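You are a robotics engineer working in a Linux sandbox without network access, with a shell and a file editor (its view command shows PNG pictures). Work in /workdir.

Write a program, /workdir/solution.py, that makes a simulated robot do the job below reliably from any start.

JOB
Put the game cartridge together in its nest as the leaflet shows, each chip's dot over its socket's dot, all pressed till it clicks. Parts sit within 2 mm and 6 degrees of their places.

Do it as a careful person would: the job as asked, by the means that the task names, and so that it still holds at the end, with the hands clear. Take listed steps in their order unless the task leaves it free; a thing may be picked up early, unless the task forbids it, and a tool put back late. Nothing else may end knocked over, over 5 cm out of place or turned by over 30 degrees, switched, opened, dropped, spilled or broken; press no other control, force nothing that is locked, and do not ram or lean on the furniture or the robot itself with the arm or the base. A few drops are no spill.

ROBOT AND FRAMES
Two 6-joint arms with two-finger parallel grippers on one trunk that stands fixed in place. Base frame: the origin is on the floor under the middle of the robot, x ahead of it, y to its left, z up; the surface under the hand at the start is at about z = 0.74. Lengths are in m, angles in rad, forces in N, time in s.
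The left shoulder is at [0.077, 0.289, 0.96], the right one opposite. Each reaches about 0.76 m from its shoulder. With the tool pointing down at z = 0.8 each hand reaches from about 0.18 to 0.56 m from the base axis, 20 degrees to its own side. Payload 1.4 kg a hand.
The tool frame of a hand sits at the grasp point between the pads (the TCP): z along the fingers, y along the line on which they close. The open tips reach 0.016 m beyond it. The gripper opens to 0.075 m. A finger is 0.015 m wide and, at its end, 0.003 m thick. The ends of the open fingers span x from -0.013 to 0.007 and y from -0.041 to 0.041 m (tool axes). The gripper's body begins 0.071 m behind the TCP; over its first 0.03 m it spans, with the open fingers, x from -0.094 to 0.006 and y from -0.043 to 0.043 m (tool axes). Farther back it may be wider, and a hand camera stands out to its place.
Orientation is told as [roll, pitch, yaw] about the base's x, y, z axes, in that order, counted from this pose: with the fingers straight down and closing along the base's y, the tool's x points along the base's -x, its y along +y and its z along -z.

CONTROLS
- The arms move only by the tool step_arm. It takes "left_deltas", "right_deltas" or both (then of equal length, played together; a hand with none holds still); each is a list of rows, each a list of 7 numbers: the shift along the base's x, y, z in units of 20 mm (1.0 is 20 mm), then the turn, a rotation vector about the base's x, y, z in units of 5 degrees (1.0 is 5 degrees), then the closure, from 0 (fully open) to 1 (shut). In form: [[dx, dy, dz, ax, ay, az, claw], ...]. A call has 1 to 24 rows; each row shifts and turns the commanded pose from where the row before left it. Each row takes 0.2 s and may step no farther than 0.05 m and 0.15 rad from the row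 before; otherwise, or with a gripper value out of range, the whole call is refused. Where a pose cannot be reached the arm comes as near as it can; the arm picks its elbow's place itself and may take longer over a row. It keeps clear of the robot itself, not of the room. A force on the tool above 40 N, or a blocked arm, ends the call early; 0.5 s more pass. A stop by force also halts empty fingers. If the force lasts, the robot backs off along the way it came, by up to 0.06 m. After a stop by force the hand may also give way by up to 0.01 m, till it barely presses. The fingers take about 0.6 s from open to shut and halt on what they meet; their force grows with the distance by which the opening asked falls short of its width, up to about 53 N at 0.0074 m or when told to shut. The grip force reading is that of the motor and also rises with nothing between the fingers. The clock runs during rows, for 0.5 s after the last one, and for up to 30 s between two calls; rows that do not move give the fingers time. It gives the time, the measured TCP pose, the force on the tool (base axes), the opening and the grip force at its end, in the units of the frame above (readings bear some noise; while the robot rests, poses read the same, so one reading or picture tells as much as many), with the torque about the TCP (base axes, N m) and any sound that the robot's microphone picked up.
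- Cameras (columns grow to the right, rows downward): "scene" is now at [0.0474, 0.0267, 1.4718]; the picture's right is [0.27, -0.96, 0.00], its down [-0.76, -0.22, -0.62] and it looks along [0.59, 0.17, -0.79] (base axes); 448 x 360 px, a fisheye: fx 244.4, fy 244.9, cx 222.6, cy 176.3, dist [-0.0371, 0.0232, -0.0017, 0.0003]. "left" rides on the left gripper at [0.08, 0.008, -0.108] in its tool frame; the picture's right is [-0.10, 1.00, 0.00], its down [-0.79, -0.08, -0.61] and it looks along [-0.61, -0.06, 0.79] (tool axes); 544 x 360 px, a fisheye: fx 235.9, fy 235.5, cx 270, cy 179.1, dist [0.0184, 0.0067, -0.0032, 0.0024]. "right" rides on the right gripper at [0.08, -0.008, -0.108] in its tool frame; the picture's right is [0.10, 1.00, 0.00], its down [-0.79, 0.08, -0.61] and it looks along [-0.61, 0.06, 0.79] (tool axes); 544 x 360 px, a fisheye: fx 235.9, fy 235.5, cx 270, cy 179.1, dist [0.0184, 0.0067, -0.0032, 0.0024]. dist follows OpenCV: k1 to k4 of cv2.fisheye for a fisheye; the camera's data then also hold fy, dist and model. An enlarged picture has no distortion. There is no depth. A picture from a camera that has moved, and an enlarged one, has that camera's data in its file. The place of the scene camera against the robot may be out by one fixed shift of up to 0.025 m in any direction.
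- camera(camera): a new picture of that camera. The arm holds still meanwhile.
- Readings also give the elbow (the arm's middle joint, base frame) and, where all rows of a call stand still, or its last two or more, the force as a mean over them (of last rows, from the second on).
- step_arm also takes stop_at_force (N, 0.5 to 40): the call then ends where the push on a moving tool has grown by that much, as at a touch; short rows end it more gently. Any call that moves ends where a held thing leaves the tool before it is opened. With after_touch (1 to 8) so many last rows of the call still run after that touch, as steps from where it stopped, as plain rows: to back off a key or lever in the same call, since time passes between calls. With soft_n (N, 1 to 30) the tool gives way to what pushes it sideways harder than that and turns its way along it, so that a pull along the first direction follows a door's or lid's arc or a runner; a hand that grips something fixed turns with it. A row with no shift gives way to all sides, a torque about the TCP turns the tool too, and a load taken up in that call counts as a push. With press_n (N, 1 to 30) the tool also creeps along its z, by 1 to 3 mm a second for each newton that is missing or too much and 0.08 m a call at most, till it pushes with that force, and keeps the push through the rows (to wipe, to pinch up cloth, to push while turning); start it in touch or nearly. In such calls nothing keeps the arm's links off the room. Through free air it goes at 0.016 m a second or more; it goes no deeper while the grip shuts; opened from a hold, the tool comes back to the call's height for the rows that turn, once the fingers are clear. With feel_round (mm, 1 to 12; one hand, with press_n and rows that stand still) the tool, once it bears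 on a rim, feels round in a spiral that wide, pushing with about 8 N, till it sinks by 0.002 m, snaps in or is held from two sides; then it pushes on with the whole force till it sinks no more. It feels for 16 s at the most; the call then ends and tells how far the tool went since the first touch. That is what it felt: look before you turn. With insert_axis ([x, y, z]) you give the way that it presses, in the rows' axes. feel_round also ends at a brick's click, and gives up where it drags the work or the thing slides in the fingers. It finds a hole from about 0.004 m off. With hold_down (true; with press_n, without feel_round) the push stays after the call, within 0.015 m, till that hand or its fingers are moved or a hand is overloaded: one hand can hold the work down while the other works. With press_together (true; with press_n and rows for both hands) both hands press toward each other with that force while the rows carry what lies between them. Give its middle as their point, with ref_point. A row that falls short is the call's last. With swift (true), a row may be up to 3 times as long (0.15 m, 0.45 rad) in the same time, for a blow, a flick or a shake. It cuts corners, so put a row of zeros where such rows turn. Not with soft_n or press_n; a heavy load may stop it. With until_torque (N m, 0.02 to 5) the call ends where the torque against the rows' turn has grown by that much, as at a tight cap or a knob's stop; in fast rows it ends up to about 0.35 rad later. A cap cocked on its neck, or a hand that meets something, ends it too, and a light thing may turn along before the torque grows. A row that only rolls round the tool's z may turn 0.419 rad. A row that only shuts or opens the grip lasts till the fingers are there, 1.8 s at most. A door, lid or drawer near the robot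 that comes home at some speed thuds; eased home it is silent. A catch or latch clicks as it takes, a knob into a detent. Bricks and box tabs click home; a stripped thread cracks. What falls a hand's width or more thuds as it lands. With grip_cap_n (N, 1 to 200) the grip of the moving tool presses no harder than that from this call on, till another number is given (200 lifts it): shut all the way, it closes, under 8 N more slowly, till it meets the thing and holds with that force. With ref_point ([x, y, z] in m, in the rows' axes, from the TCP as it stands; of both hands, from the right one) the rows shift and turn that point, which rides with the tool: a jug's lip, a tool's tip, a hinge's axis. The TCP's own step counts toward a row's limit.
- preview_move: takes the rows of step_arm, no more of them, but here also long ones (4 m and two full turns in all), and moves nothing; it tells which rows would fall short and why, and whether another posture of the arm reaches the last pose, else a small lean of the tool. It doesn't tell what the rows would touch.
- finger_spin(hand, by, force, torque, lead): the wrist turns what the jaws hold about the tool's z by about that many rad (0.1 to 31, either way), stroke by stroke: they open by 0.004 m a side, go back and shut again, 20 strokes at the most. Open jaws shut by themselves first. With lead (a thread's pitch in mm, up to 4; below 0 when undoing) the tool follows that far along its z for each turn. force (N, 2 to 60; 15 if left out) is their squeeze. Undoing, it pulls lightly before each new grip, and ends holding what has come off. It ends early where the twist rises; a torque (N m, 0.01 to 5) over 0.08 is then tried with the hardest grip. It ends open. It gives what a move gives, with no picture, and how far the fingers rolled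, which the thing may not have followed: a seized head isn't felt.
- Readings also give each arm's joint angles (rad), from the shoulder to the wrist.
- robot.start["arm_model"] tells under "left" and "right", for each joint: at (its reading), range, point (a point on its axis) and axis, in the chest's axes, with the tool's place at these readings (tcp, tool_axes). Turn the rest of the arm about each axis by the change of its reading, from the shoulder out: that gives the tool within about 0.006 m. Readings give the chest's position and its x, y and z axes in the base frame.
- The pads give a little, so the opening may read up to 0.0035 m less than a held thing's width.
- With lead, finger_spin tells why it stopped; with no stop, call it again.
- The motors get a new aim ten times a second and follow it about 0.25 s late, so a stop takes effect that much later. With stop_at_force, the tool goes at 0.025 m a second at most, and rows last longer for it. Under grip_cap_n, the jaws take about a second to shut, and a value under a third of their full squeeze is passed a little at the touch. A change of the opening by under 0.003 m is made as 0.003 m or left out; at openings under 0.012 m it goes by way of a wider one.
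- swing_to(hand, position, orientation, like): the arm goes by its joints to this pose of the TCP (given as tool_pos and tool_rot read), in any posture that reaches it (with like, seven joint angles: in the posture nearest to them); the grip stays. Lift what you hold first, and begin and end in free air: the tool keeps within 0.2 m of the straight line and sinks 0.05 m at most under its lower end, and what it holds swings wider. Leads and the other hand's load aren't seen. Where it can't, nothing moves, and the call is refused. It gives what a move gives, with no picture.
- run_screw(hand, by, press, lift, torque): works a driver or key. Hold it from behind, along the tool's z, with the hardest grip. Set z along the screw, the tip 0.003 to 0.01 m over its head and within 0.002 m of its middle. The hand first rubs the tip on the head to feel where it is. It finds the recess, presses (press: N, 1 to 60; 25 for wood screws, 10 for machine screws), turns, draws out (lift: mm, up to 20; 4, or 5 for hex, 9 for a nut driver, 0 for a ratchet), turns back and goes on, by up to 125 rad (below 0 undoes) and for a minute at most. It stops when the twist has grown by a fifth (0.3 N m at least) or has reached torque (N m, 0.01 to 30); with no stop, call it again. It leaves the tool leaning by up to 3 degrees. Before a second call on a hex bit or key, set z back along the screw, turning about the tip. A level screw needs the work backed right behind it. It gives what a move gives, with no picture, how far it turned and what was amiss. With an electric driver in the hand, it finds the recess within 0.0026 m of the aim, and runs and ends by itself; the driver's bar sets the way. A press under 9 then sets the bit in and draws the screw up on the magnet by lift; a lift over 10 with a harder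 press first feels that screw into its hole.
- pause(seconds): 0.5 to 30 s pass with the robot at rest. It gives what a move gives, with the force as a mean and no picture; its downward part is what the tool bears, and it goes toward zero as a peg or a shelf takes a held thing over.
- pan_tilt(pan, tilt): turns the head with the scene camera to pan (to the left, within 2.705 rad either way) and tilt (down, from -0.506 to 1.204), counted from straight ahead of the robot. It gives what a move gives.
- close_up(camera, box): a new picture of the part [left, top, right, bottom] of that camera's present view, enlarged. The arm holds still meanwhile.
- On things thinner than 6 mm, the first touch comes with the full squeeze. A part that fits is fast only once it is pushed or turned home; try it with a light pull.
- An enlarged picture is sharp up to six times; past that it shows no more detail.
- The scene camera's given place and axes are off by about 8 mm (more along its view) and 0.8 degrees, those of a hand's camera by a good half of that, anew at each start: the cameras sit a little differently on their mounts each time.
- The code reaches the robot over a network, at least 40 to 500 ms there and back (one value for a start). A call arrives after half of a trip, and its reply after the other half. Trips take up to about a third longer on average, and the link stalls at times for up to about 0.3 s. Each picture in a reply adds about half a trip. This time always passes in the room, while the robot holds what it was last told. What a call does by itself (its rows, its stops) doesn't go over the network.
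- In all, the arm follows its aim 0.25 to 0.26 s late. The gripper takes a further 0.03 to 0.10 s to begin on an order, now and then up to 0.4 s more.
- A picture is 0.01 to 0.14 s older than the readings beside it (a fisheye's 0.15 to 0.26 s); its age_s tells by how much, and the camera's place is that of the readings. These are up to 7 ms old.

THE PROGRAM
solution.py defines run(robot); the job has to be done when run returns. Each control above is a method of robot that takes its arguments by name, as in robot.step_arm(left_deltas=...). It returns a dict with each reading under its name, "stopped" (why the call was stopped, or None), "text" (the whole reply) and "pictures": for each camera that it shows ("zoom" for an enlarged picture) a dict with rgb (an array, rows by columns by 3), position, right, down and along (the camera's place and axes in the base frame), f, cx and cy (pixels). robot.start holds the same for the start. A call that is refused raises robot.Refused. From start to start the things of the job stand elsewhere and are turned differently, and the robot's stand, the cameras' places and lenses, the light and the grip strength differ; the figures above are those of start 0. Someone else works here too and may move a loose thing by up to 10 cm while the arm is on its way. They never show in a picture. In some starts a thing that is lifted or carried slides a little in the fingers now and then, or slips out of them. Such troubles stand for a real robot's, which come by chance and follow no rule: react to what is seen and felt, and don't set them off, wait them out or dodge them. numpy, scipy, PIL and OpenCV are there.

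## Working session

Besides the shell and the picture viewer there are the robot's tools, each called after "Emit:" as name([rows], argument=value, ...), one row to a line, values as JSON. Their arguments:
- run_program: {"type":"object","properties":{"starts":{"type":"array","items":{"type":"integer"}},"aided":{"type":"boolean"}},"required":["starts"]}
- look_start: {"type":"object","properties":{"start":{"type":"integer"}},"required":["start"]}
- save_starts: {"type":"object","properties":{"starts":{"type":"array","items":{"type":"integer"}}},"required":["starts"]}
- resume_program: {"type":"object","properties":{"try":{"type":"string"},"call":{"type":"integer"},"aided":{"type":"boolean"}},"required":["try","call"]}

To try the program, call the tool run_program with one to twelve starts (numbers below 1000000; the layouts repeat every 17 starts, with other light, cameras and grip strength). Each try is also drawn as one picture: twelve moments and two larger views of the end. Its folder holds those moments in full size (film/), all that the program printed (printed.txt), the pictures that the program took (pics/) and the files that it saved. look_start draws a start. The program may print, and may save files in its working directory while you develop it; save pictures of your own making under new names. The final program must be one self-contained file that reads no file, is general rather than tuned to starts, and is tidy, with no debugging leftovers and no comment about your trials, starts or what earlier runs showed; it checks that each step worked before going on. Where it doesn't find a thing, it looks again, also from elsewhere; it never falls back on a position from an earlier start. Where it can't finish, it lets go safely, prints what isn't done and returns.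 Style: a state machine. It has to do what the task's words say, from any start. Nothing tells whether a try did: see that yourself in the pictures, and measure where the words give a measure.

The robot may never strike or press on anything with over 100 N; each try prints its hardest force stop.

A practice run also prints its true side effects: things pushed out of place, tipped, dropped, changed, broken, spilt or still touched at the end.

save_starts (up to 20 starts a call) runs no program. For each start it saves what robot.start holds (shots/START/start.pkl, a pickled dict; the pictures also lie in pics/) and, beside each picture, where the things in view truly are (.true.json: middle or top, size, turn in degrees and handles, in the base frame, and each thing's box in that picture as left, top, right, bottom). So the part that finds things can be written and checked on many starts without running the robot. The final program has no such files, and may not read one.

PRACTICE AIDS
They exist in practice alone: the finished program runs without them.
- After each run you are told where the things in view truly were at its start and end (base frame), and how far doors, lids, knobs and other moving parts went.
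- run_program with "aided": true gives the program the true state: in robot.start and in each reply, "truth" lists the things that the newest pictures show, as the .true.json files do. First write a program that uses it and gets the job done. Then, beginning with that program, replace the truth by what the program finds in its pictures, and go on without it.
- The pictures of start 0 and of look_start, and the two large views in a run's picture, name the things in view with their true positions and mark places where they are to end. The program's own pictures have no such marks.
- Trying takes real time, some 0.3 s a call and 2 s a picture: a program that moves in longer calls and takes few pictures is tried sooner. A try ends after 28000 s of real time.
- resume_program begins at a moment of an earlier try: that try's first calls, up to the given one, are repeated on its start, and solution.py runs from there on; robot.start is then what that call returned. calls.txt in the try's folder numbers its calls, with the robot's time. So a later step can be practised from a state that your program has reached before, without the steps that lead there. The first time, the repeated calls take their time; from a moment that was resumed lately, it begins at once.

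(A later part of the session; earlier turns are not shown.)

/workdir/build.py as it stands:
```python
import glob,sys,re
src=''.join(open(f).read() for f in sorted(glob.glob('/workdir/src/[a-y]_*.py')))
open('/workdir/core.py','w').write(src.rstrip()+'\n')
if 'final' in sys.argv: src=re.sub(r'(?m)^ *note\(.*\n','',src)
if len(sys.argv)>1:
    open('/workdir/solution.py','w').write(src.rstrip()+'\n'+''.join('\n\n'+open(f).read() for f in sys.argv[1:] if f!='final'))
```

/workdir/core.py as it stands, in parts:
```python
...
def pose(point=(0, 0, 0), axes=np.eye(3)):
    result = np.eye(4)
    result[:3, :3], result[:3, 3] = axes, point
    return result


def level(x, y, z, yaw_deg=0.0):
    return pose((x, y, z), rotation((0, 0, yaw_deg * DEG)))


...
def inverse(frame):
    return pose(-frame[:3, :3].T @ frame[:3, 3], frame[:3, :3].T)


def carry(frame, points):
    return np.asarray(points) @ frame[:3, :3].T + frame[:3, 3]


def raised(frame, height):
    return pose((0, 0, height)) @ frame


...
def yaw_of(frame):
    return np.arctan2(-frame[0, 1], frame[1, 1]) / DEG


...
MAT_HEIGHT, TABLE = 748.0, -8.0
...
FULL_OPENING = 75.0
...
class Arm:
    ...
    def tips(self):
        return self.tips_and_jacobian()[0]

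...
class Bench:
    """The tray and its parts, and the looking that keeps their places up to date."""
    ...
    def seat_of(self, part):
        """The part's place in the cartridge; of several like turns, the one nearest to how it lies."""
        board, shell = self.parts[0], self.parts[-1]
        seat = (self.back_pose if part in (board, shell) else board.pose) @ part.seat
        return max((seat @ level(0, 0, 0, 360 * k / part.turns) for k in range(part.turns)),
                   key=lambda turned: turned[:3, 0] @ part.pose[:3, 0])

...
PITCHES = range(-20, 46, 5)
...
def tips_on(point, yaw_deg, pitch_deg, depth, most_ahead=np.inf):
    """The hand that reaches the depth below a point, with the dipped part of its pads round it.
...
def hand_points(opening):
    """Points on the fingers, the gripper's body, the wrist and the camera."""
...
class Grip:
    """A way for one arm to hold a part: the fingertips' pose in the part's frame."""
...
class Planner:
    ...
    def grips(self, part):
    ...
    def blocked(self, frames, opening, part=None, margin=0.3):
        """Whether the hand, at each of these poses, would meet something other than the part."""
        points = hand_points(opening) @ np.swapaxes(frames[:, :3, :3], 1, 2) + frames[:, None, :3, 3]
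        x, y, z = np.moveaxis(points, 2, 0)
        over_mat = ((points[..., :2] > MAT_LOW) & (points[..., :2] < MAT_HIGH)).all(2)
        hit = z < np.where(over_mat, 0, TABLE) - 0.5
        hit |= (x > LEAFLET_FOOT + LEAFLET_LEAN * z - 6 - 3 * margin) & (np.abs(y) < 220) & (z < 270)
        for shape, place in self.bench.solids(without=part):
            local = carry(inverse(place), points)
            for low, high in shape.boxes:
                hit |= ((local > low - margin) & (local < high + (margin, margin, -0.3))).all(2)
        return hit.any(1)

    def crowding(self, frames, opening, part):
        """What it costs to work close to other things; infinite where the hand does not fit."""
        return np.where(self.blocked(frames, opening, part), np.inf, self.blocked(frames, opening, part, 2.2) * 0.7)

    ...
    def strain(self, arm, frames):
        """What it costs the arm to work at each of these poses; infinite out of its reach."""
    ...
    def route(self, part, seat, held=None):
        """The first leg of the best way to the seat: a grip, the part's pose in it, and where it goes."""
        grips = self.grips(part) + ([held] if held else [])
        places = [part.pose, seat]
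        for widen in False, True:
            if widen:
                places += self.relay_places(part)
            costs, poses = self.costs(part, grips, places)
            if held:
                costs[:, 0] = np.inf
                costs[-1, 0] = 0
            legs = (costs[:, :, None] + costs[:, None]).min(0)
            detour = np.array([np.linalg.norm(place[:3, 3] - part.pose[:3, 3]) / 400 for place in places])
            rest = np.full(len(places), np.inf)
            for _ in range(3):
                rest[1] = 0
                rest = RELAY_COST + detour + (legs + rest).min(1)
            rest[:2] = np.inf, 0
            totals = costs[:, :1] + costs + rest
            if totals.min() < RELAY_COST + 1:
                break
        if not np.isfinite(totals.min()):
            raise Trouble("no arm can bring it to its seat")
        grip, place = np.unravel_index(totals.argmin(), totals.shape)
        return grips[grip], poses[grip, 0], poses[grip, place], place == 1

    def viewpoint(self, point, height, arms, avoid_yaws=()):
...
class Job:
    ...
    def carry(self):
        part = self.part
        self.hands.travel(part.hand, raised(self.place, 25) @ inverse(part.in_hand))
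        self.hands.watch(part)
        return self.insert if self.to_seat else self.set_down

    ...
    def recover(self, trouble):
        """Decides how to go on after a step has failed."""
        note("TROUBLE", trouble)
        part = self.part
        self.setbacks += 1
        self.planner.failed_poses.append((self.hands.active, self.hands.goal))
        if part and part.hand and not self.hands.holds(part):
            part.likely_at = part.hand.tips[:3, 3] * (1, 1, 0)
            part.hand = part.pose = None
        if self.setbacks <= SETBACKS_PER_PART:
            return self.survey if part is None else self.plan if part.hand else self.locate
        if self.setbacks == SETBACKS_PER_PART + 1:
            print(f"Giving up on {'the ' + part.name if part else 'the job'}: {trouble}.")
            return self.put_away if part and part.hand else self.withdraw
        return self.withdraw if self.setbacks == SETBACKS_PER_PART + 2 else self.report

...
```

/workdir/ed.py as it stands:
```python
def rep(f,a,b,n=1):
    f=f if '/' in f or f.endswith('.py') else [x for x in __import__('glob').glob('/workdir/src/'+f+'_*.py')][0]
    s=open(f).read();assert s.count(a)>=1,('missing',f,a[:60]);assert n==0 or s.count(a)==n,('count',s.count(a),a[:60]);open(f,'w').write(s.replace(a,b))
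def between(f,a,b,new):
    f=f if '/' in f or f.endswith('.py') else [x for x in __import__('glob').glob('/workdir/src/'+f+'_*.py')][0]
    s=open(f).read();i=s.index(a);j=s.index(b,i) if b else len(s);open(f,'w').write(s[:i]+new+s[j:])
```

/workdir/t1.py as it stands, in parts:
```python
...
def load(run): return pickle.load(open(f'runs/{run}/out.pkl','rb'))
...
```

```bash
cd /workdir && cat > t4.py <<'EOF'
import json,pickle,time,sys,numpy as np
import core as S
from core import *
S.note=lambda *a:0
NEST=dict(enumerate([(360,10),(360,110),(460,10),(460,-40),(510,-90),(510,10),(410,60),(360,60),(460,110),(460,60),(410,110),(460,10),(360,-40),(510,-90),(510,60),(410,60),(460,10)]))
k=int(sys.argv[1]);idx=int(sys.argv[2])
s=pickle.load(open(f'shots/{k}/start.pkl','rb'))
T={t['name']:t for t in json.load(open(f'shots/{k}/pics/000_scene.true.json'))['things']}
N=NEST[k]
class R: start=s
b=Bench(R());pl=Planner(b)
for a in b.arms:a.base=inverse(level(*N,748))
for p,y,nm in zip(b.parts,(180,0,180,90,0,0),('cartridge board','game chip','save chip','lock chip','coin cell','tin shield')): p.pose=level(*p.likely_at,T[nm]['yaw']+90+(90 if nm=='lock chip' else 0) if nm in T else y)
f=T.get('cartridge front shell');b.parts[6].pose=level(f['centre'][0]*1e3-N[0],f['centre'][1]*1e3-N[1],0,f['yaw']+90) if f else level(-110,0,0,40)
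for p in b.parts[:idx]: p.pose=b.seat_of(p)
p=b.parts[idx];seat=raised(b.seat_of(p),p.catch)
print(p.pose[:3,3],yaw_of(p.pose))
for g in pl.grips(p):
    out=[]
    for place in p.pose,seat:
        fr=np.array([place@level(0,0,0,360*j/p.turns)@g.tips for j in range(p.turns)])
        st=pl.strain(g.arm,fr);cr=pl.crowding(fr,g.width+3.5,p)
        j=np.argmin(st+np.minimum(cr,50))
        out+=[yaw_of(fr[j]),st[j],cr[j]]
    if np.isfinite(out[1]) or np.isfinite(out[4]): print(g.arm.side[0],round(g.width),'p%.0f'%np.degrees(np.arcsin(-g.tips[2,0])),'off%.0f'%g.tips[1,3],np.round(out,1))
EOF
python3 t4.py 4 0; python3 t4.py 11 6 | head -70
```

```text
[ 35. 140.  12.] 180.0
r 51 p-5 off-1 [-90.    inf   0.   90.    1.4   0. ]
r 51 p-0 off-0 [-90.    inf   0.   90.    0.1   0. ]
r 51 p5 off0 [-90.  inf   0.  90.   0.   0.]
r 51 p10 off1 [-90.  inf   0.  90.   0.   0.]
r 51 p15 off2 [-90.  inf   0.  90.   0.  inf]
l 51 p20 off3 [-90.   1.   0.  90.  inf  inf]
r 51 p20 off3 [-90.  inf   0.  90.   0.  inf]
l 51 p25 off4 [-90.    0.1   0.   90.    inf   inf]
r 51 p25 off4 [-90.  inf   0.  90.   0.  inf]
l 51 p30 off4 [-90.   0.   0.  90.  inf  inf]
r 51 p30 off4 [-90.  inf   0.  90.   0.  inf]
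l 51 p35 off4 [-90.   0.   0.  90.  inf  inf]
r 51 p35 off4 [-90.  inf   0.  90.   0.  inf]
l 51 p40 off4 [-90.   0.   0.  90.  inf  inf]
r 51 p40 off4 [-90.  inf   0.  90.   0.  inf]
l 51 p45 off4 [-90.   0.   0.  90.  inf   0.]
r 51 p45 off4 [-90.  inf   0.  90.   0.   0.]
l 51 p-20 off3 [ 90.   0.   0. -90.  inf  inf]
r 51 p-20 off3 [ 90.  inf   0. -90.   0.  inf]
l 51 p-15 off2 [ 90.    0.1   0.  -90.    inf   inf]
r 51 p-15 off2 [ 90.  inf   0. -90.   0.  inf]
l 51 p-10 off1 [ 90.    0.2   0.  -90.    inf   0. ]
r 51 p-10 off1 [ 90.  inf   0. -90.   0.   0.]
l 51 p-5 off1 [ 90.    0.7   0.  -90.    inf   0. ]
r 51 p-5 off1 [ 90.  inf   0. -90.   0.   0.]
l 51 p-0 off0 [ 90.   2.   0. -90.  inf   0.]
r 51 p-0 off0 [ 90.    inf   0.  -90.    0.2   0. ]
r 51 p5 off-0 [ 90.    inf   0.  -90.    0.6   0. ]
r 51 p10 off-1 [ 90.    inf   0.  -90.    1.3   0. ]
r 51 p15 off-2 [ 90.    inf   0.  -90.    2.3   inf]
l 51 p35 off-4 [ 90.    inf   0.  -90.    0.9   inf]
l 51 p40 off-4 [ 90.  inf   0. -90.   0.  inf]
r 51 p40 off-4 [ 90.    0.8   0.  -90.    inf   inf]
l 51 p45 off-4 [ 90.  inf   0. -90.   0.   0.]
r 51 p45 off-4 [ 90.   0.   0. -90.  inf   0.]
[-73. -10.   0.] -0.0
r 58 p-20 off-21 [90.   1.1  inf 90.   inf  0. ]
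l 58 p-20 off15 [90.   inf  inf 90.   1.5  0. ]
r 58 p-15 off-2 [90.   0.4  inf 90.   inf  0. ]
r 58 p-15 off-20 [90.  0. inf 90. inf  0.]
l 58 p-15 off16 [90. inf inf 90.  2.  0.]
r 58 p-10 off-2 [90.  0. inf 90. inf  0.]
r 58 p-10 off-20 [90.  0. inf 90. inf  0.]
r 58 p-10 off16 [90.   0.1  inf 90.   inf  0. ]
r 58 p-5 off-1 [90.  0. inf 90. inf  0.]
r 58 p-5 off-19 [90.  0. inf 90. inf  0.]
r 58 p-5 off17 [90.  0. inf 90. inf  0.]
r 58 p-0 off-1 [90.  0. inf 90. inf  0.]
r 58 p-0 off-19 [90.   0.   inf 90.   0.5  0. ]
r 58 p-0 off17 [90.  0. inf 90. inf  0.]
r 58 p5 off-0 [90.   0.   inf 90.   0.3  0. ]
r 58 p5 off-18 [90.  0. inf 90.  0.  0.]
r 58 p5 off18 [90.  0. inf 90. inf  0.]
r 58 p10 off0 [90.  0. inf 90.  0.  0.]
r 58 p10 off-18 [90.  0. inf 90.  0.  0.]
r 58 p10 off18 [90.   0.   inf 90.   0.2  0. ]
r 58 p15 off1 [90.  0. inf 90.  0.  0.]
r 58 p15 off-17 [90.  0. inf 90.  0.  0.]
r 58 p15 off19 [90.  0. inf 90.  0.  0.]
r 58 p20 off1 [90.  0. inf 90.  0.  0.]
r 58 p20 off-17 [90.  0. inf 90.  0.  0.]
r 58 p20 off19 [90.  0. inf 90.  0.  0.]
r 58 p25 off2 [90.  0. inf 90.  0.  0.]
r 58 p25 off-16 [90.  0. inf 90.  0.  0.]
r 58 p25 off20 [90.  0. inf 90.  0.  0.]
r 58 p30 off2 [90.  0. inf 90.  0.  0.]
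r 58 p30 off-16 [90.  0. inf 90.  0.  0.]
r 58 p30 off20 [90.  0. inf 90.  0.  0.]
r 58 p35 off3 [90.  0. inf 90.  0.  0.]
r 58 p35 off-15 [90.  0. inf 90.  0.  0.]
r 58 p35 off21 [90.  0. inf 90.  0.  0.]
r 58 p40 off3 [90.  0. inf 90.  0.  0.]
r 58 p40 off-15 [90.  0. inf 90.  0.  0.]
r 58 p40 off21 [90.  0. inf 90.  0.  0.]
r 58 p45 off4 [90.  0. inf 90.  0.  0.]
r 58 p45 off-14 [90.  0. inf 90.  0.  0.]
r 58 p45 off22 [90.  0. inf 90.  0.  0.]
l 58 p-20 off21 [-90.    1.2   inf -90.    inf   0. ]
l 58 p-15 off2 [-90.    0.4   inf -90.    inf   0. ]
l 58 p-15 off20 [-90.   0.  inf -90.  inf   0.]
l 58 p-10 off2 [-90.   0.  inf -90.  inf   0.]
l 58 p-10 off-16 [-90.    0.2   inf -90.    inf   0. ]
l 58 p-10 off20 [-90.   0.  inf -90.  inf   0.]
l 58 p-5 off1 [-90.   0.  inf -90.  inf   0.]
l 58 p-5 off-17 [-90.   0.  inf -90.  inf   0.]
l 58 p-5 off19 [-90.    0.    inf -90.    0.7   0. ]
l 58 p-0 off1 [-90.    0.    inf -90.    0.4   0. ]
l 58 p-0 off-17 [-90.   0.  inf -90.  inf   0.]
l 58 p-0 off19 [-90.   0.  inf -90.   0.   0.]
l 58 p5 off0 [-90.   0.  inf -90.   0.   0.]
l 58 p5 off-18 [-90.    0.    inf -90.    0.3   0. ]
l 58 p5 off18 [-90.   0.  inf -90.   0.   0.]
l 58 p10 off-0 [-90.   0.  inf -90.   0.   0.]
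l 58 p10 off-18 [-90.   0.  inf -90.   0.   0.]
l 58 p10 off18 [-90.   0.  inf -90.   0.   0.]
l 58 p15 off-1 [-90.   0.  inf -90.   0.   0.]
l 58 p15 off-19 [-90.   0.  inf -90.   0.   0.]
l 58 p15 off17 [-90.   0.  inf -90.   0.   0.]
l 58 p20 off-1 [-90.   0.  inf -90.   0.   0.]
l 58 p20 off-19 [-90.   0.  inf -90.   0.   0.]
l 58 p20 off17 [-90.   0.  inf -90.   0.   0.]
l 58 p25 off-2 [-90.   0.  inf -90.   0.   0.]
l 58 p25 off-20 [-90.   0.  inf -90.   0.   0.]
l 58 p25 off16 [-90.   0.  inf -90.   0.   0.]
l 58 p30 off-2 [-90.   0.  inf -90.   0.   0.]
```

```bash
cd /workdir && python3 t4.py 0 4 | awk '$1=="r"' | head -24; python3 t4.py 0 5 | awk '$1=="r"' | head -60; python3 t4.py 0 2 | awk '$1=="r"' | grep -E 'p(-10|-5|-0|5|10) '; diff <(sed -n '/^def make_parts/,/^class Bench/p' src013/e_bench.py) <(sed -n '/^def make_parts/,/^class Bench/p' src/e_bench.py)
```

```text
r 20 p-20 off0 [-0.   0.   0.  90.   0.4  0. ]
r 20 p-15 off0 [-0.  0.  0. 90.  0.  0.]
r 20 p-10 off0 [-0.  0.  0. 90.  0.  0.]
r 20 p-5 off0 [-0.   0.   0.  -0.   0.   0.7]
r 20 p-0 off0 [-0.   0.   0.  -0.   0.   0.7]
r 20 p5 off0 [-0.   0.   0.  -0.   0.   0.7]
r 20 p10 off0 [-0.  0.  0. 90.  0.  0.]
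r 20 p15 off0 [-0.  0.  0. 90.  0.  0.]
r 20 p20 off0 [-0.  0.  0. 90.  0.  0.]
r 20 p25 off0 [-0.  0.  0. 90.  0.  0.]
r 20 p30 off0 [-0.  0.  0. 90.  0.  0.]
r 20 p35 off0 [-0.  0.  0. 90.  0.  0.]
r 20 p40 off0 [60.  0.  0. 90.  0.  0.]
r 20 p45 off0 [60.  0.  0. 90.  0.  0.]
r 20 p-20 off-3 [90.   0.   0.  90.   0.4  0. ]
r 20 p-15 off-3 [90.  0.  0. 90.  0.  0.]
r 20 p-10 off-4 [90.  0.  0. 90.  0.  0.]
r 20 p-5 off-1 [90.   0.   0.  90.   0.   0.7]
r 20 p-0 off-0 [90.   0.   0.  90.   0.   0.7]
r 20 p5 off0 [90.   0.   0.  90.   0.   0.7]
r 20 p10 off4 [90.  0.  0. 90.  0.  0.]
r 20 p15 off3 [90.  0.  0. 90.  0.  0.]
r 20 p20 off3 [90.  0.  0. 90.  0.  0.]
r 20 p25 off3 [90.  0.  0. 90.  0.  0.]
r 20 p-20 off0 [-0.  0.  0. -0.  0. inf]
r 20 p-15 off0 [-0.  0.  0. -0.  0. inf]
r 20 p-10 off0 [-0.  0.  0. -0.  0. inf]
r 20 p-5 off0 [-0.  0.  0. -0.  0. inf]
r 20 p-0 off0 [-0.  0.  0. -0.  0. inf]
r 20 p5 off0 [-0.  0.  0. -0.  0. inf]
r 20 p10 off0 [-0.  0.  0. -0.  0. inf]
r 20 p15 off0 [-0.  0.  0. -0.  0. inf]
r 20 p20 off0 [-0.  0.  0. -0.  0. inf]
r 20 p25 off0 [-0.  0.  0. -0.  0. inf]
r 20 p30 off0 [-0.   0.1  0.  -0.   0.   inf]
r 20 p35 off0 [-0.   0.3  0.  -0.   0.   inf]
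r 20 p40 off0 [-0.   0.6  0.  -0.   0.   inf]
r 20 p45 off0 [-0.  1.  0. -0.  0. inf]
r 18 p-20 off-3 [90.  0.  0. 90.  0.  0.]
r 18 p-15 off-2 [90.  0.  0. 90.  0.  0.]
r 18 p-10 off-1 [90.  0.  0. 90.  0.  0.]
r 18 p-5 off-1 [90.   0.   0.  90.   0.   0.7]
r 18 p-0 off-0 [90.   0.   0.  90.   0.   0.7]
r 18 p5 off0 [90.   0.   0.  90.   0.   0.7]
r 18 p10 off1 [90.  0.  0. 90.  0.  0.]
r 18 p15 off1 [90.  0.  0. 90.  0.  0.]
r 18 p20 off2 [90.  0.  0. 90.  0.  0.]
r 18 p25 off3 [90.  0.  0. 90.  0.  0.]
r 18 p30 off3 [90.  0.  0. 90.  0.  0.]
r 18 p35 off3 [90.  0.  0. 90.  0.  0.]
r 18 p40 off3 [90.  0.  0. 90.  0.  0.]
r 18 p45 off4 [90.  0.  0. 90.  0.  0.]
r 20 p-20 off-0 [-0.  0.  0. -0.  0. inf]
r 20 p-15 off-0 [-0.  0.  0. -0.  0. inf]
r 20 p-10 off-0 [-0.  0.  0. -0.  0. inf]
r 20 p-5 off-0 [-0.  0.  0. -0.  0. inf]
r 20 p-0 off-0 [-0.  0.  0. -0.  0. inf]
r 20 p5 off0 [-0.  0.  0. -0.  0. inf]
r 20 p10 off0 [-0.  0.  0. -0.  0. inf]
r 20 p15 off0 [-0.  0.  0. -0.  0. inf]
r 20 p20 off0 [-0.  0.  0. -0.  0. inf]
r 20 p25 off0 [-0.  0.  0. -0.  0. inf]
r 20 p30 off0 [-0.   0.1  0.  -0.   0.   inf]
r 20 p35 off0 [-0.   0.3  0.  -0.   0.   inf]
r 20 p40 off0 [-0.   0.6  0.  -0.   0.   inf]
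r 20 p45 off0 [-0.  1.  0. -0.  0. inf]
r 18 p-20 off3 [-90.   0.   0.  90.   0.   0.]
r 18 p-15 off2 [-90.   0.   0.  90.   0.   0.]
r 18 p-10 off1 [-90.   0.   0.  90.   0.   0.]
r 18 p-5 off1 [-90.    0.    0.   90.    0.    0.7]
r 18 p-0 off0 [-90.    0.    0.   90.    0.    0.7]
r 18 p5 off-0 [90.   0.   0.  90.   0.   0.7]
r 18 p10 off-1 [90.  0.  0. 90.  0.  0.]
r 18 p15 off-1 [90.  0.  0. 90.  0.  0.]
r 18 p20 off-2 [90.  0.  0. 90.  0.  0.]
r 18 p25 off-3 [90.  0.  0. 90.  0.  0.]
r 18 p30 off-3 [90.  0.  0. 90.  0.  0.]
r 18 p35 off-3 [90.  0.  0. 90.  0.  0.]
r 18 p40 off-3 [90.  0.  0. 90.  0.  0.]
r 18 p45 off-4 [90.  0.  0. 90.  0.  0.]
r 30 p-10 off0 [180.  inf   0.  -0.   0.   0.]
r 30 p-5 off0 [180.  inf   0.  -0.   0.   0.]
r 30 p-0 off0 [180.  inf   0.  -0.   0.   0.]
r 30 p5 off0 [180.  inf   0.  -0.   0.   0.]
r 30 p10 off0 [180.  inf   0.  -0.   0.   0.]
r 16 p-10 off-1 [-90.    0.6   0.   90.    0.    0. ]
r 16 p-5 off-1 [-90.    1.4   0.   90.    0.    0. ]
r 16 p-0 off-0 [-90.  inf   0.  90.   0.   0.]
r 16 p5 off0 [-90.  inf   0.  90.   0.   0.]
r 16 p10 off1 [-90.  inf   0.  90.   0.   0.]
r 30 p-10 off-0 [ -0.   0.   0. 180.  inf   0.]
r 30 p-5 off-0 [ -0.   0.   0. 180.  inf   0.]
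r 30 p-0 off-0 [ -0.   0.   0. 180.  inf   0.]
r 30 p5 off0 [ -0.   0.   0. 180.  inf   0.]
r 30 p10 off0 [ -0.   0.   0. 180.  inf   0.]
r 16 p-10 off1 [ 90.   0.   0. -90.  inf   0.]
r 16 p-5 off1 [ 90.   0.   0. -90.  inf   0.]
r 16 p-0 off0 [ 90.   0.   0. -90.  inf   0.]
r 16 p5 off-0 [ 90.   0.   0. -90.  inf   0.]
r 16 p10 off-1 [ 90.   0.   0. -90.  inf   0.]
4c4
<         Part("board", board_shape(), (51, 90, 1.6), BOARD_FOAM, level(0, 0, 11.5), 5.0, 3.0, 2.0),
---
>         Part("board", board_shape(), (51, 90, 1.6), BOARD_FOAM, level(0, 0, 11.5), 5.0, 3.5, (2.7, 0.55)),
6c6
<              PADS[0], level(13.5, 8, 2.6), 3.1, 1.5, 3.4),
---
>              PADS[0], level(13.5, 8, 2.6), 3.1, 1.5, (4.3, 0.7)),
8c8
<              PADS[1], level(-13.5, 13, 2.6), 3.1, 1.5, 3.4),
---
>              PADS[1], level(-13.5, 13, 2.6), 3.1, 1.5, (4.3, 0.7)),
10,14c10,15
<              PADS[2], level(-13, -11.5, 2.6, 90), 3.1, 1.5, 3.4),
<         Part("coin cell", cell_shape(), (19.6, 19.6, 3.1), CELL_POST, level(13, -28, 2.8), 3.6, 2.0, 2.5, turns=12),
<         Part("tin shield", shield_shape(), (18.1, 20.05, 5.1), SHIELD_BLOCK, level(-14, -30.5, 1.6), 2.8, 1.4, 3.5,
<              turns=2),
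<         Part("front shell", front_shape(), (58, 100, 12), None, level(0, 0, 13.8), 3.8, 1.8, 6.5,
---
>              PADS[2], level(-13, -11.5, 2.6, 90), 3.1, 1.5, (4.3, 0.7)),
>         Part("coin cell", cell_shape(), (19.6, 19.6, 3.1), CELL_POST, level(13, -28, 2.8), 3.6, 2.4, (3.4, 0.55),
>              turns=12),
>         Part("tin shield", shield_shape(), (18.1, 20.05, 5.1), SHIELD_BLOCK, level(-14, -30.5, 1.6), 2.8, 1.4,
>              (4.4, 0.7), turns=2),
>         Part("front shell", front_shape(), (58, 100, 12), None, level(0, 0, 13.8), 3.8, 2.2, (7.5, 1.2),
```

```bash
cd /workdir && sed -n 1,60p src013/f_plan.py; grep -n "PAD_" src013/*.py; cat an10.py; python3 an10.py 012 013 2>&1 | tail -70
```

```text
# ---------------------------------------------------------------- choosing grips and ways

PITCHES = range(-20, 46, 5)
TRAVEL_HEIGHT = 42.0
RELAY_COST = 3.0


def tips_on(point, yaw_deg, pitch_deg, depth):
    """The hand that reaches the depth below a point, with the dipped part of its pads round it."""
    x, height = np.mgrid[-16:FINGER_FRONT:0.2, -PAD_REACH:12:0.2].reshape(2, -1)
    outline = x > np.minimum(FINGER_BACK, finger_section(0)[0] - 0.842 * height)
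    pad = carry(hand_pose((0, 0, 0), 0, pitch_deg), np.c_[x, 0 * x, -height][outline])
    lowest = pad[:, 2].min()
    middle = pad[pad[:, 2] < lowest + depth, 0].mean()
    return level(*point, yaw_deg) @ hand_pose((-middle, 0, -lowest - depth), 0, pitch_deg)


def hand_points(opening):
    """Points on the fingers, the gripper's body, the wrist and the camera."""
    points = []
    for side, height in itertools.product((-1, 1), (-0.6, 2, 4, 7, 11, 18, 27, 50)):
        back, inner, outer = finger_section(height)
        for x in np.linspace(back + 0.7, FINGER_FRONT - 0.3, 7 if height < 12 else 3):
            points += [(x, side * (opening / 2 + y), -height) for y in (inner, outer)]
    points += itertools.product((-94, -44, 6), (-55, 0, 55), (-87, -130))
    points += itertools.product((-85, -5), (-35, 35), (-190, -260))
    points += itertools.product((65, 105), (-30, 30), (-100, -135))
    return np.array(points)


class Grip:
    """A way for one arm to hold a part: the fingertips' pose in the part's frame."""

    def __init__(self, arm, tips, width, cost=0.0):
        self.arm, self.tips, self.width, self.cost = arm, tips, width, cost


def grip_on(part):
    """The grip that the part is held with, if it is."""
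    return part.hand and Grip(part.hand, inverse(part.in_hand), part.hand.opening)


class Planner:
    def __init__(self, bench):
        self.bench = bench

    def grips(self, part):
        grips = []
        for yaw, pitch, offset in itertools.product((0, 90, 180, 270), PITCHES, part.grip_offsets):
            width = part.size[1 - yaw // 90 % 2]
            if width < FULL_OPENING - 12:
                tips = tips_on((0, offset, part.size[2]), yaw, pitch, part.grip_depth)
                cost = (pitch / 25) ** 2 + abs(offset) / 15 + (width < 12)
                grips += [Grip(arm, tips, width, cost) for arm in self.bench.arms]
        return grips

    def blocked(self, frames, opening, part=None, margin=0.3):
        """Whether the hand, at each of these poses, would meet something other than the part."""
        points = hand_points(opening) @ np.swapaxes(frames[:, :3, :3], 1, 2) + frames[:, None, :3, 3]
        x, y, z = np.moveaxis(points, 2, 0)
src013/b_shapes.py:184:FINGER_FRONT, FINGER_BACK, PAD_REACH = 6.4, -7.4, 1.3
src013/f_plan.py:10:    x, height = np.mgrid[-16:FINGER_FRONT:0.2, -PAD_REACH:12:0.2].reshape(2, -1)
import re,sys,collections
D=collections.defaultdict(list)
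for run in sys.argv[1:]:
    name=None;seq=[]
    for l in open(f'runs/{run}/log.txt'):
        m=re.match(r'\[(\d+) \d+s\] (.*)',l)
        if not m: continue
        t=m[2]
        if t.startswith('STATE insert'): name=t[13:];seq=[]
        if t.startswith('route'): p=round(float(t.split()[4]));w=round(float(t.split()[2]))
        v=[float(x) for x in re.findall(r'-?\d+\.\d*',t[t.find('['):t.find(']')])] if '[' in t else []
        if t.startswith('landed'): seq.append('%.1f(%.1f)'%(v[2],(v[0]**2+v[1]**2)**.5))
        if t.startswith('rest') and seq: D[name].append(f'{run[1:3]}.{run[9:]} w{w}p{p}: '+' '.join(seq)+' -> %.1f(%.1f)'%(v[2],(v[0]**2+v[1]**2)**.5));seq=[]
for k,v in D.items(): print(k);print('  '+'\n  '.join(v))
Traceback (most recent call last):
  File "/workdir/an10.py", line 5, in <module>
    for l in open(f'runs/{run}/log.txt'):
             ~~~~^^^^^^^^^^^^^^^^^^^^^^^
FileNotFoundError: [Errno 2] No such file or directory: 'runs/012/log.txt'
```

```bash
cd /workdir && ls runs; python3 an10.py $(ls runs | grep -E '^01[23]') 2>&1 | tail -90
```

```text
002_start10
003_start0
004_start0
004_start10
005_start0
005_start10
006_start0
006_start10
006_start6
007_start0
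007_start10
007_start4
007_start9
008_start0
008_start10
008_start4
008_start9
009_start0
009_start10
010_start0
010_start4
010_start6
011_start4
011_start6
012_start0
012_start4
012_start6
013_start1
013_start2
013_start3
013_start5
013_start7
013_start8
013_start9
014_start8
015_start8
016_start8
017_start8
018_start8
board
  12.0 w51p0: 3.0(0.3) -> 0.1(0.2)
  12.4 w51p0: 3.5(0.4) -> 0.4(0.3)
  12.6 w51p0: 3.3(0.4) -> 0.3(0.4)
  13.1 w51p0: 3.3(0.3) -> 0.4(0.3)
  13.2 w51p0: 3.1(0.5) -> 0.1(0.0)
  13.3 w51p15: 2.7(0.3) -> 0.2(0.3)
  13.5 w51p20: 2.3(0.5) -> 0.0(0.4)
  13.7 w51p0: 3.5(0.4) -> 0.3(0.1)
  13.8 w51p0: 4.1(1.0) 3.9(0.4) -> 0.4(0.3)
  13.9 w51p0: 3.8(0.6) -> 0.1(0.3)
game chip
  12.0 w40p0: 1.6(0.3) -> 1.6(0.2)
  12.4 w40p10: 1.5(0.2) -> 1.6(0.2)
  12.6 w16p10: 0.8(0.6) -> 0.6(0.5)
  13.1 w40p0: 0.8(0.3) -> 1.8(0.4)
  13.2 w40p15: 5.1(2.1) 2.3(0.5) -> 1.4(0.3)
  13.3 w16p5: 1.8(0.5) -> 0.9(0.4)
  13.5 w40p30: 2.6(0.2) 3.3(0.6) 2.7(0.3) 3.9(0.1) -> 1.4(0.1)
  13.7 w40p0: 1.7(0.4) -> 2.0(0.3)
  13.8 w40p20: 3.5(1.2) 3.2(1.4) 3.2(1.6) 3.0(1.5) -> 1.3(0.3)
  13.9 w39p26: 2.9(0.3) 2.8(0.4) 3.3(0.2) 3.0(0.3) -> 2.5(0.4)
  13.9 w16p0: 2.1(0.3) -> 1.4(0.3)
save chip
  12.0 w16p-10: 1.7(0.7) -> 1.1(0.3)
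  12.4 w16p0: 1.7(2.2) 2.0(0.3) -> 1.4(0.1)
  12.6 w16p0: 2.4(0.4) -> 2.0(0.3)
  13.1 w16p-10: 1.6(0.1) -> 2.0(0.3)
  13.2 w16p10: 1.6(0.5) -> 1.4(0.4)
  13.3 w16p0: 0.7(0.7) -> 1.6(0.4)
  13.5 w16p15: 1.2(0.1) -> 1.5(0.3)
  13.7 w30p-20: 2.0(0.5) -> 2.2(0.5)
  13.8 w16p0: 1.3(0.4) -> 1.6(0.3)
  13.9 w16p0: -0.4(1.5) 5.2(1.1) 0.8(0.7) -> 1.4(0.3)
lock chip
  12.0 w20p0: 0.5(0.3) -> 0.9(0.3)
  12.4 w20p-10: 2.1(0.3) -> 1.5(0.1)
  12.6 w20p0: 0.9(0.7) -> 1.6(0.4)
  13.1 w20p0: 1.5(0.3) -> 1.4(0.3)
  13.2 w20p10: 0.2(0.9) -> 1.4(0.2)
  13.3 w20p-15: -0.1(0.8) -> 2.2(0.2)
  13.5 w20p25: 0.7(0.6) -> 1.1(0.4)
  13.7 w20p0: 1.6(0.7) -> 1.4(0.3)
  13.8 w20p0: 3.1(0.6) 3.0(0.4) 3.1(0.3) 3.2(0.5) -> 3.7(1.6)
  13.8 w20p0: 0.9(0.4) -> 1.1(0.4)
  13.9 w20p5: 1.3(0.5) -> 0.9(0.2)
coin cell
  12.0 w18p-1: 2.1(0.6) -> 2.1(0.5)
  12.4 w20p0: 1.8(0.8) -> 1.4(0.3)
  12.6 w20p0: 1.6(0.8) -> 1.5(0.6)
  13.1 w20p0: 2.6(0.5) -> 1.4(0.7)
  13.2 w20p0: 3.0(0.7) -> 1.1(0.3)
  13.3 w20p0: 2.4(0.8) -> 0.7(0.4)
  13.7 w20p0: 3.2(0.1) -> 1.2(0.1)
  13.8 w20p20: 2.1(0.6) -> 1.2(0.3)
tin shield
  12.0 w18p0: 0.2(0.4) -> 0.9(0.3)
  12.4 w18p0: 1.1(0.1) -> 1.1(0.1)
  12.6 w18p0: -0.1(1.7) -0.1(1.2) -> -0.7(0.1)
  13.1 w18p0: 0.5(0.4) -> 1.3(0.2)
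  13.2 w18p5: 1.5(0.3) -> 1.2(0.2)
  13.3 w18p0: 1.2(0.6) -> 5.0(9.6)
  13.7 w18p0: 1.4(0.5) -> 1.8(0.4)
  13.8 w18p10: -0.7(0.2) 1.4(1.8) 3.5(0.6) 3.1(0.6) -> 2.3(3.6)
  13.8 w17p1: 5.1(2.1) 2.5(0.5) -> 1.9(0.2)
front shell
  12.0 w58p0: 2.6(0.4) -> 1.7(0.2)
  12.4 w58p0: 3.0(0.7) -> 2.2(0.4)
  12.6 w58p-15: 4.2(0.5) 3.7(0.7) 3.0(0.2) -> 2.0(0.2)
  13.1 w58p0: 2.2(0.9) -> 1.8(0.3)
  13.2 w57p3: 2.6(0.5) -> 1.8(0.5)
  13.8 w57p-5: 3.5(0.5) 3.2(0.6) -> 2.0(0.3)
```

```bash
cd /workdir && cat > e1.py <<'EOF'
from ed import *
between('f','        grips = []\n        for yaw, pitch, offset','    def blocked','''        """Leaning pads reach deeper, where there is room, since they hold with a corner."""
        grips = []
        for yaw, pitch, offset in itertools.product((0, 90, 180, 270), PITCHES, part.grip_offsets):
            width = part.size[1 - yaw // 90 % 2]
            if width > FULL_OPENING - 12:
                continue
            middle = carry(level(0, 0, part.size[2], yaw), (offset, 0, 0))
            full = part.grip_depth + min(abs(pitch) / 20, 1.4 if part.is_round else 0.8)
            cost = (pitch / 25) ** 2 + abs(offset) / 15 + (width < 12) + 0.6 * (part.is_round and abs(pitch) > 7)
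            for depth in {full, min(part.grip_depth, 5.0)}:
                tips = tips_on(middle, yaw, pitch, depth, 3 if part.is_round else np.inf)
                grips += [Grip(arm, tips, width, cost + 1.5 * (depth < full)) for arm in self.bench.arms]
        return grips

''')
rep('e','(4.4, 0.7), turns=2),','(4.4, 0.7), turns=2, grip_offsets=(0, -2, 2)),')
rep('h','        self.planner.failed_poses.append((self.hands.active, self.hands.goal))\n','        self.planner.failed_poses.append((self.hands.active, self.hands.goal))\n')
EOF
cat ed.py; python3 e1.py && python3 build.py dev.py && timeout 550 python3 t3.py
```

```text
def rep(f,a,b,n=1):
    f=f if '/' in f or f.endswith('.py') else [x for x in __import__('glob').glob('/workdir/src/'+f+'_*.py')][0]
    s=open(f).read();assert s.count(a)>=1,('missing',f,a[:60]);assert n==0 or s.count(a)==n,('count',s.count(a),a[:60]);open(f,'w').write(s.replace(a,b))
def between(f,a,b,new):
    f=f if '/' in f or f.endswith('.py') else [x for x in __import__('glob').glob('/workdir/src/'+f+'_*.py')][0]
    s=open(f).read();i=s.index(a);j=s.index(b,i) if b else len(s);open(f,'w').write(s[:i]+new+s[j:])
0 (360, 10)  | bo l51:90>-90p-0/10 | ga r40:-0>-0p-0/10 | sa r16:-90>90p-10/10 | lo l20:-0>-90p-5/10 | co r20:-0>-0p-0/7 | ti r18:90>90p-0/10 | fr l58:46>-90p-0/10 3
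1 (360, 110)  | bo l51:90>-90p-0/10 | ga l40:-0>-0p-0/10 | sa l16:-90>90p-10/10 | lo l20:-0>-90p-0/10 | co l20:30>-0p-0/7 | ti r18:90>90p10/10 | fr l58:-32>-90p-0/10 4
2 (460, 10)  | bo l51:90>-90p5/10 | ga r40:-0>-0p15/10 | sa r16:-90>90p5/10 | lo l20:-0>-90p10/10 | co r20:-0>90p10/10 | ti r18:90>90p-0/10 | fr l58:26>-90p5/10 4
3 (460, -40)  | bo l51:90>-90p10/10 | ga r16:90>90p5/10 | sa r16:-90>90p-0/10 | lo r20:-0>-90p-20/10 | co r20:-0>90p-0/10 | ti r18:90>90p-0/10 | fr r58:-31>90p-0/10 4
4 (510, -90)  | bo FAIL | ga r16:-90>-90p-5/10 | sa r16:-90>90p-0/10 | lo r20:-0>-90p-5/10 | co r20:-0>-90p-0/10 | ti r18:90>-90p-0/10 | fr r58:-42>90p5/10 4
5 (510, 10)  | bo l51:90>-90p15/10 | ga r40:-0>-0p25/10 | sa r30:-0>90p-0@-75,-70 l30:-90>-0p15/10 | lo l20:-0>-90p20/10 | co r20:-0>90p20/10 | ti r18:-90>90p10/10 | fr l58:4>90p-20/10 11
6 (410, 60)  | bo l51:90>-90p-0/10 | ga r16:90>90p10/10 | sa r30:-0>-60p-0@-20,-125 l16:30>-90p-0/10 | lo l20:-0>-90p-0/10 | co r20:-0>90p5/10 | ti r18:90>90p-0/10 | fr l58:-2>90p-20/10 13
7 (360, 60)  | bo l51:90>-90p-0/10 | ga r40:-0>-0p-0/10 | sa l30:-0>-60p-0@-20,-125 r30:120>-0p-0/10 | lo l20:-0>-90p-0/10 | co r20:-0>-0p-0/7 | ti r18:90>90p-0/10 | fr l58:-6>-90p-0/10 13
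8 (460, 110)  | bo l51:90>-90p-0/10 | ga l40:-0>-0p20/10 | sa l16:-90>90p5/10 | lo l20:-0>-90p-0/10 | co l20:-30>-90p20/10 | ti l18:-90>-90p10/10 | fr l58:27>90p-5/10 4
9 (460, 60)  | bo l51:90>-90p-0/10 | ga r40:-0>-0p25/10 | sa r30:-0>30p-0@-20,-125 l30:-150>-0p-5/10 | lo l20:-0>-90p-0/10 | co r20:-0>90p15/10 | ti r18:90>90p10/10 | fr l58:-32>90p-15/10 13
10 (410, 110)  | bo l51:90>-90p-0/10 | ga l40:-0>-0p10/10 | sa l16:-90>90p-5/10 | lo l20:-0>-90p-0/10 | co l20:60>-90p-5/10 | ti l18:-90>-90p10/10 | fr l58:-36>-90p-0/10 5
11 (460, 10)  | bo l51:90>-90p5/10 | ga r40:-0>-0p15/10 | sa r16:-90>90p5/10 | lo l20:-0>-90p10/10 | co r20:-0>90p10/10 | ti r18:90>90p-0/10 | fr l58:-90>-90p5/10 4
12 (360, -40)  | bo l51:90>-90p-5/10 | ga r40:-0>-0p-0/10 | sa r16:-90>90p-0/10 | lo r8:90>-0p-0/7 | co r20:-0>-0p-0/7 | ti r18:90>90p-0/10 | fr l58:-148>-90p10/10 4
13 (510, -90)  | bo FAIL | ga r16:-90>-90p-5/10 | sa r16:-90>90p-0/10 | lo r20:-0>-90p-5/10 | co r20:-0>-90p-0/10 | ti r18:90>-90p-0/10 | fr r58:90>90p30/10 6
14 (510, 60)  | bo l51:90>-90p10/10 | ga r40:-0>-0p35/10 | sa r16:90>-60p-0@-75,-70 l16:-60>-90p5/10 | lo l20:-0>-90p10/10 | co r20:-0>90p30/10 | ti r18:90>90p20/10 | fr l58:-73>-90p10/10 11
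15 (410, 60)  | bo l51:90>-90p-0/10 | ga r16:90>90p10/10 | sa r30:-0>-60p-0@-20,-125 l16:30>-90p-0/10 | lo l20:-0>-90p-0/10 | co r20:-0>90p5/10 | ti r18:90>90p-0/10 | fr l58:-5>90p-20/10 14
16 (460, 10)  | bo l51:90>-90p5/10 | ga r40:-0>-0p15/10 | sa r16:-90>90p5/10 | lo l20:-0>-90p10/10 | co r20:-0>90p10/10 | ti r18:90>90p-0/10 | fr l58:-81>-90p5/10 4
```

```bash
cd /workdir && cat > e1.py <<'EOF'
from ed import *
rep('f','hit = z < np.where(over_mat, 0, TABLE) - 0.5','hit = z < np.where(over_mat, 0, TABLE) - 1.8')
rep('f','''        return grips[grip], poses[grip, 0], poses[grip, place], place == 1
''','''        chosen = grips[grip]
        if chosen is not held and part.pose[2, 3] < 1:
            # On the bare mat the pads reach no deeper than the part's foot.
            chosen.tips = raised(chosen.tips, max(0, -0.2 - carry(chosen.tips, hand_points(0))[:, 2].min()))
        return chosen, poses[grip, 0], poses[grip, place], place == 1
''')
EOF
python3 e1.py && python3 build.py dev.py && timeout 550 python3 t3.py 4,13,11,5
```

```text
4 (510, -90)  | bo l51:90>60p-10@-120,0 r51:60>-90p-5/10 | ga r16:-90>-90p-5/10 | sa r16:-90>90p-0/10 | lo r20:-0>-90p-5/10 | co r20:-0>-90p-0/10 | ti r18:90>-90p-0/10 | fr r58:-42>90p5/10 5
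13 (510, -90)  | bo l51:90>-90p-10@-120,105 r51:90>90p5/10 | ga r16:-90>-90p-5/10 | sa r16:-90>90p-0/10 | lo r20:-0>-90p-5/10 | co r20:-0>-90p-0/10 | ti r18:90>-90p-0/10 | fr r58:90>90p30/10 6
11 (460, 10)  | bo l51:90>-90p5/10 | ga r40:-0>-0p15/10 | sa r16:-90>90p5/10 | lo l20:-0>-90p10/10 | co r20:-0>90p10/10 | ti r18:90>90p-0/10 | fr l58:-90>-90p5/10 4
5 (510, 10)  | bo l51:90>-90p15/10 | ga r40:-0>-0p25/10 | sa r30:-0>90p-0@-75,-70 l30:-90>-0p15/10 | lo l20:-0>-90p20/10 | co r20:-0>90p20/10 | ti r18:-90>90p10/10 | fr l58:4>90p-20/10 11
```

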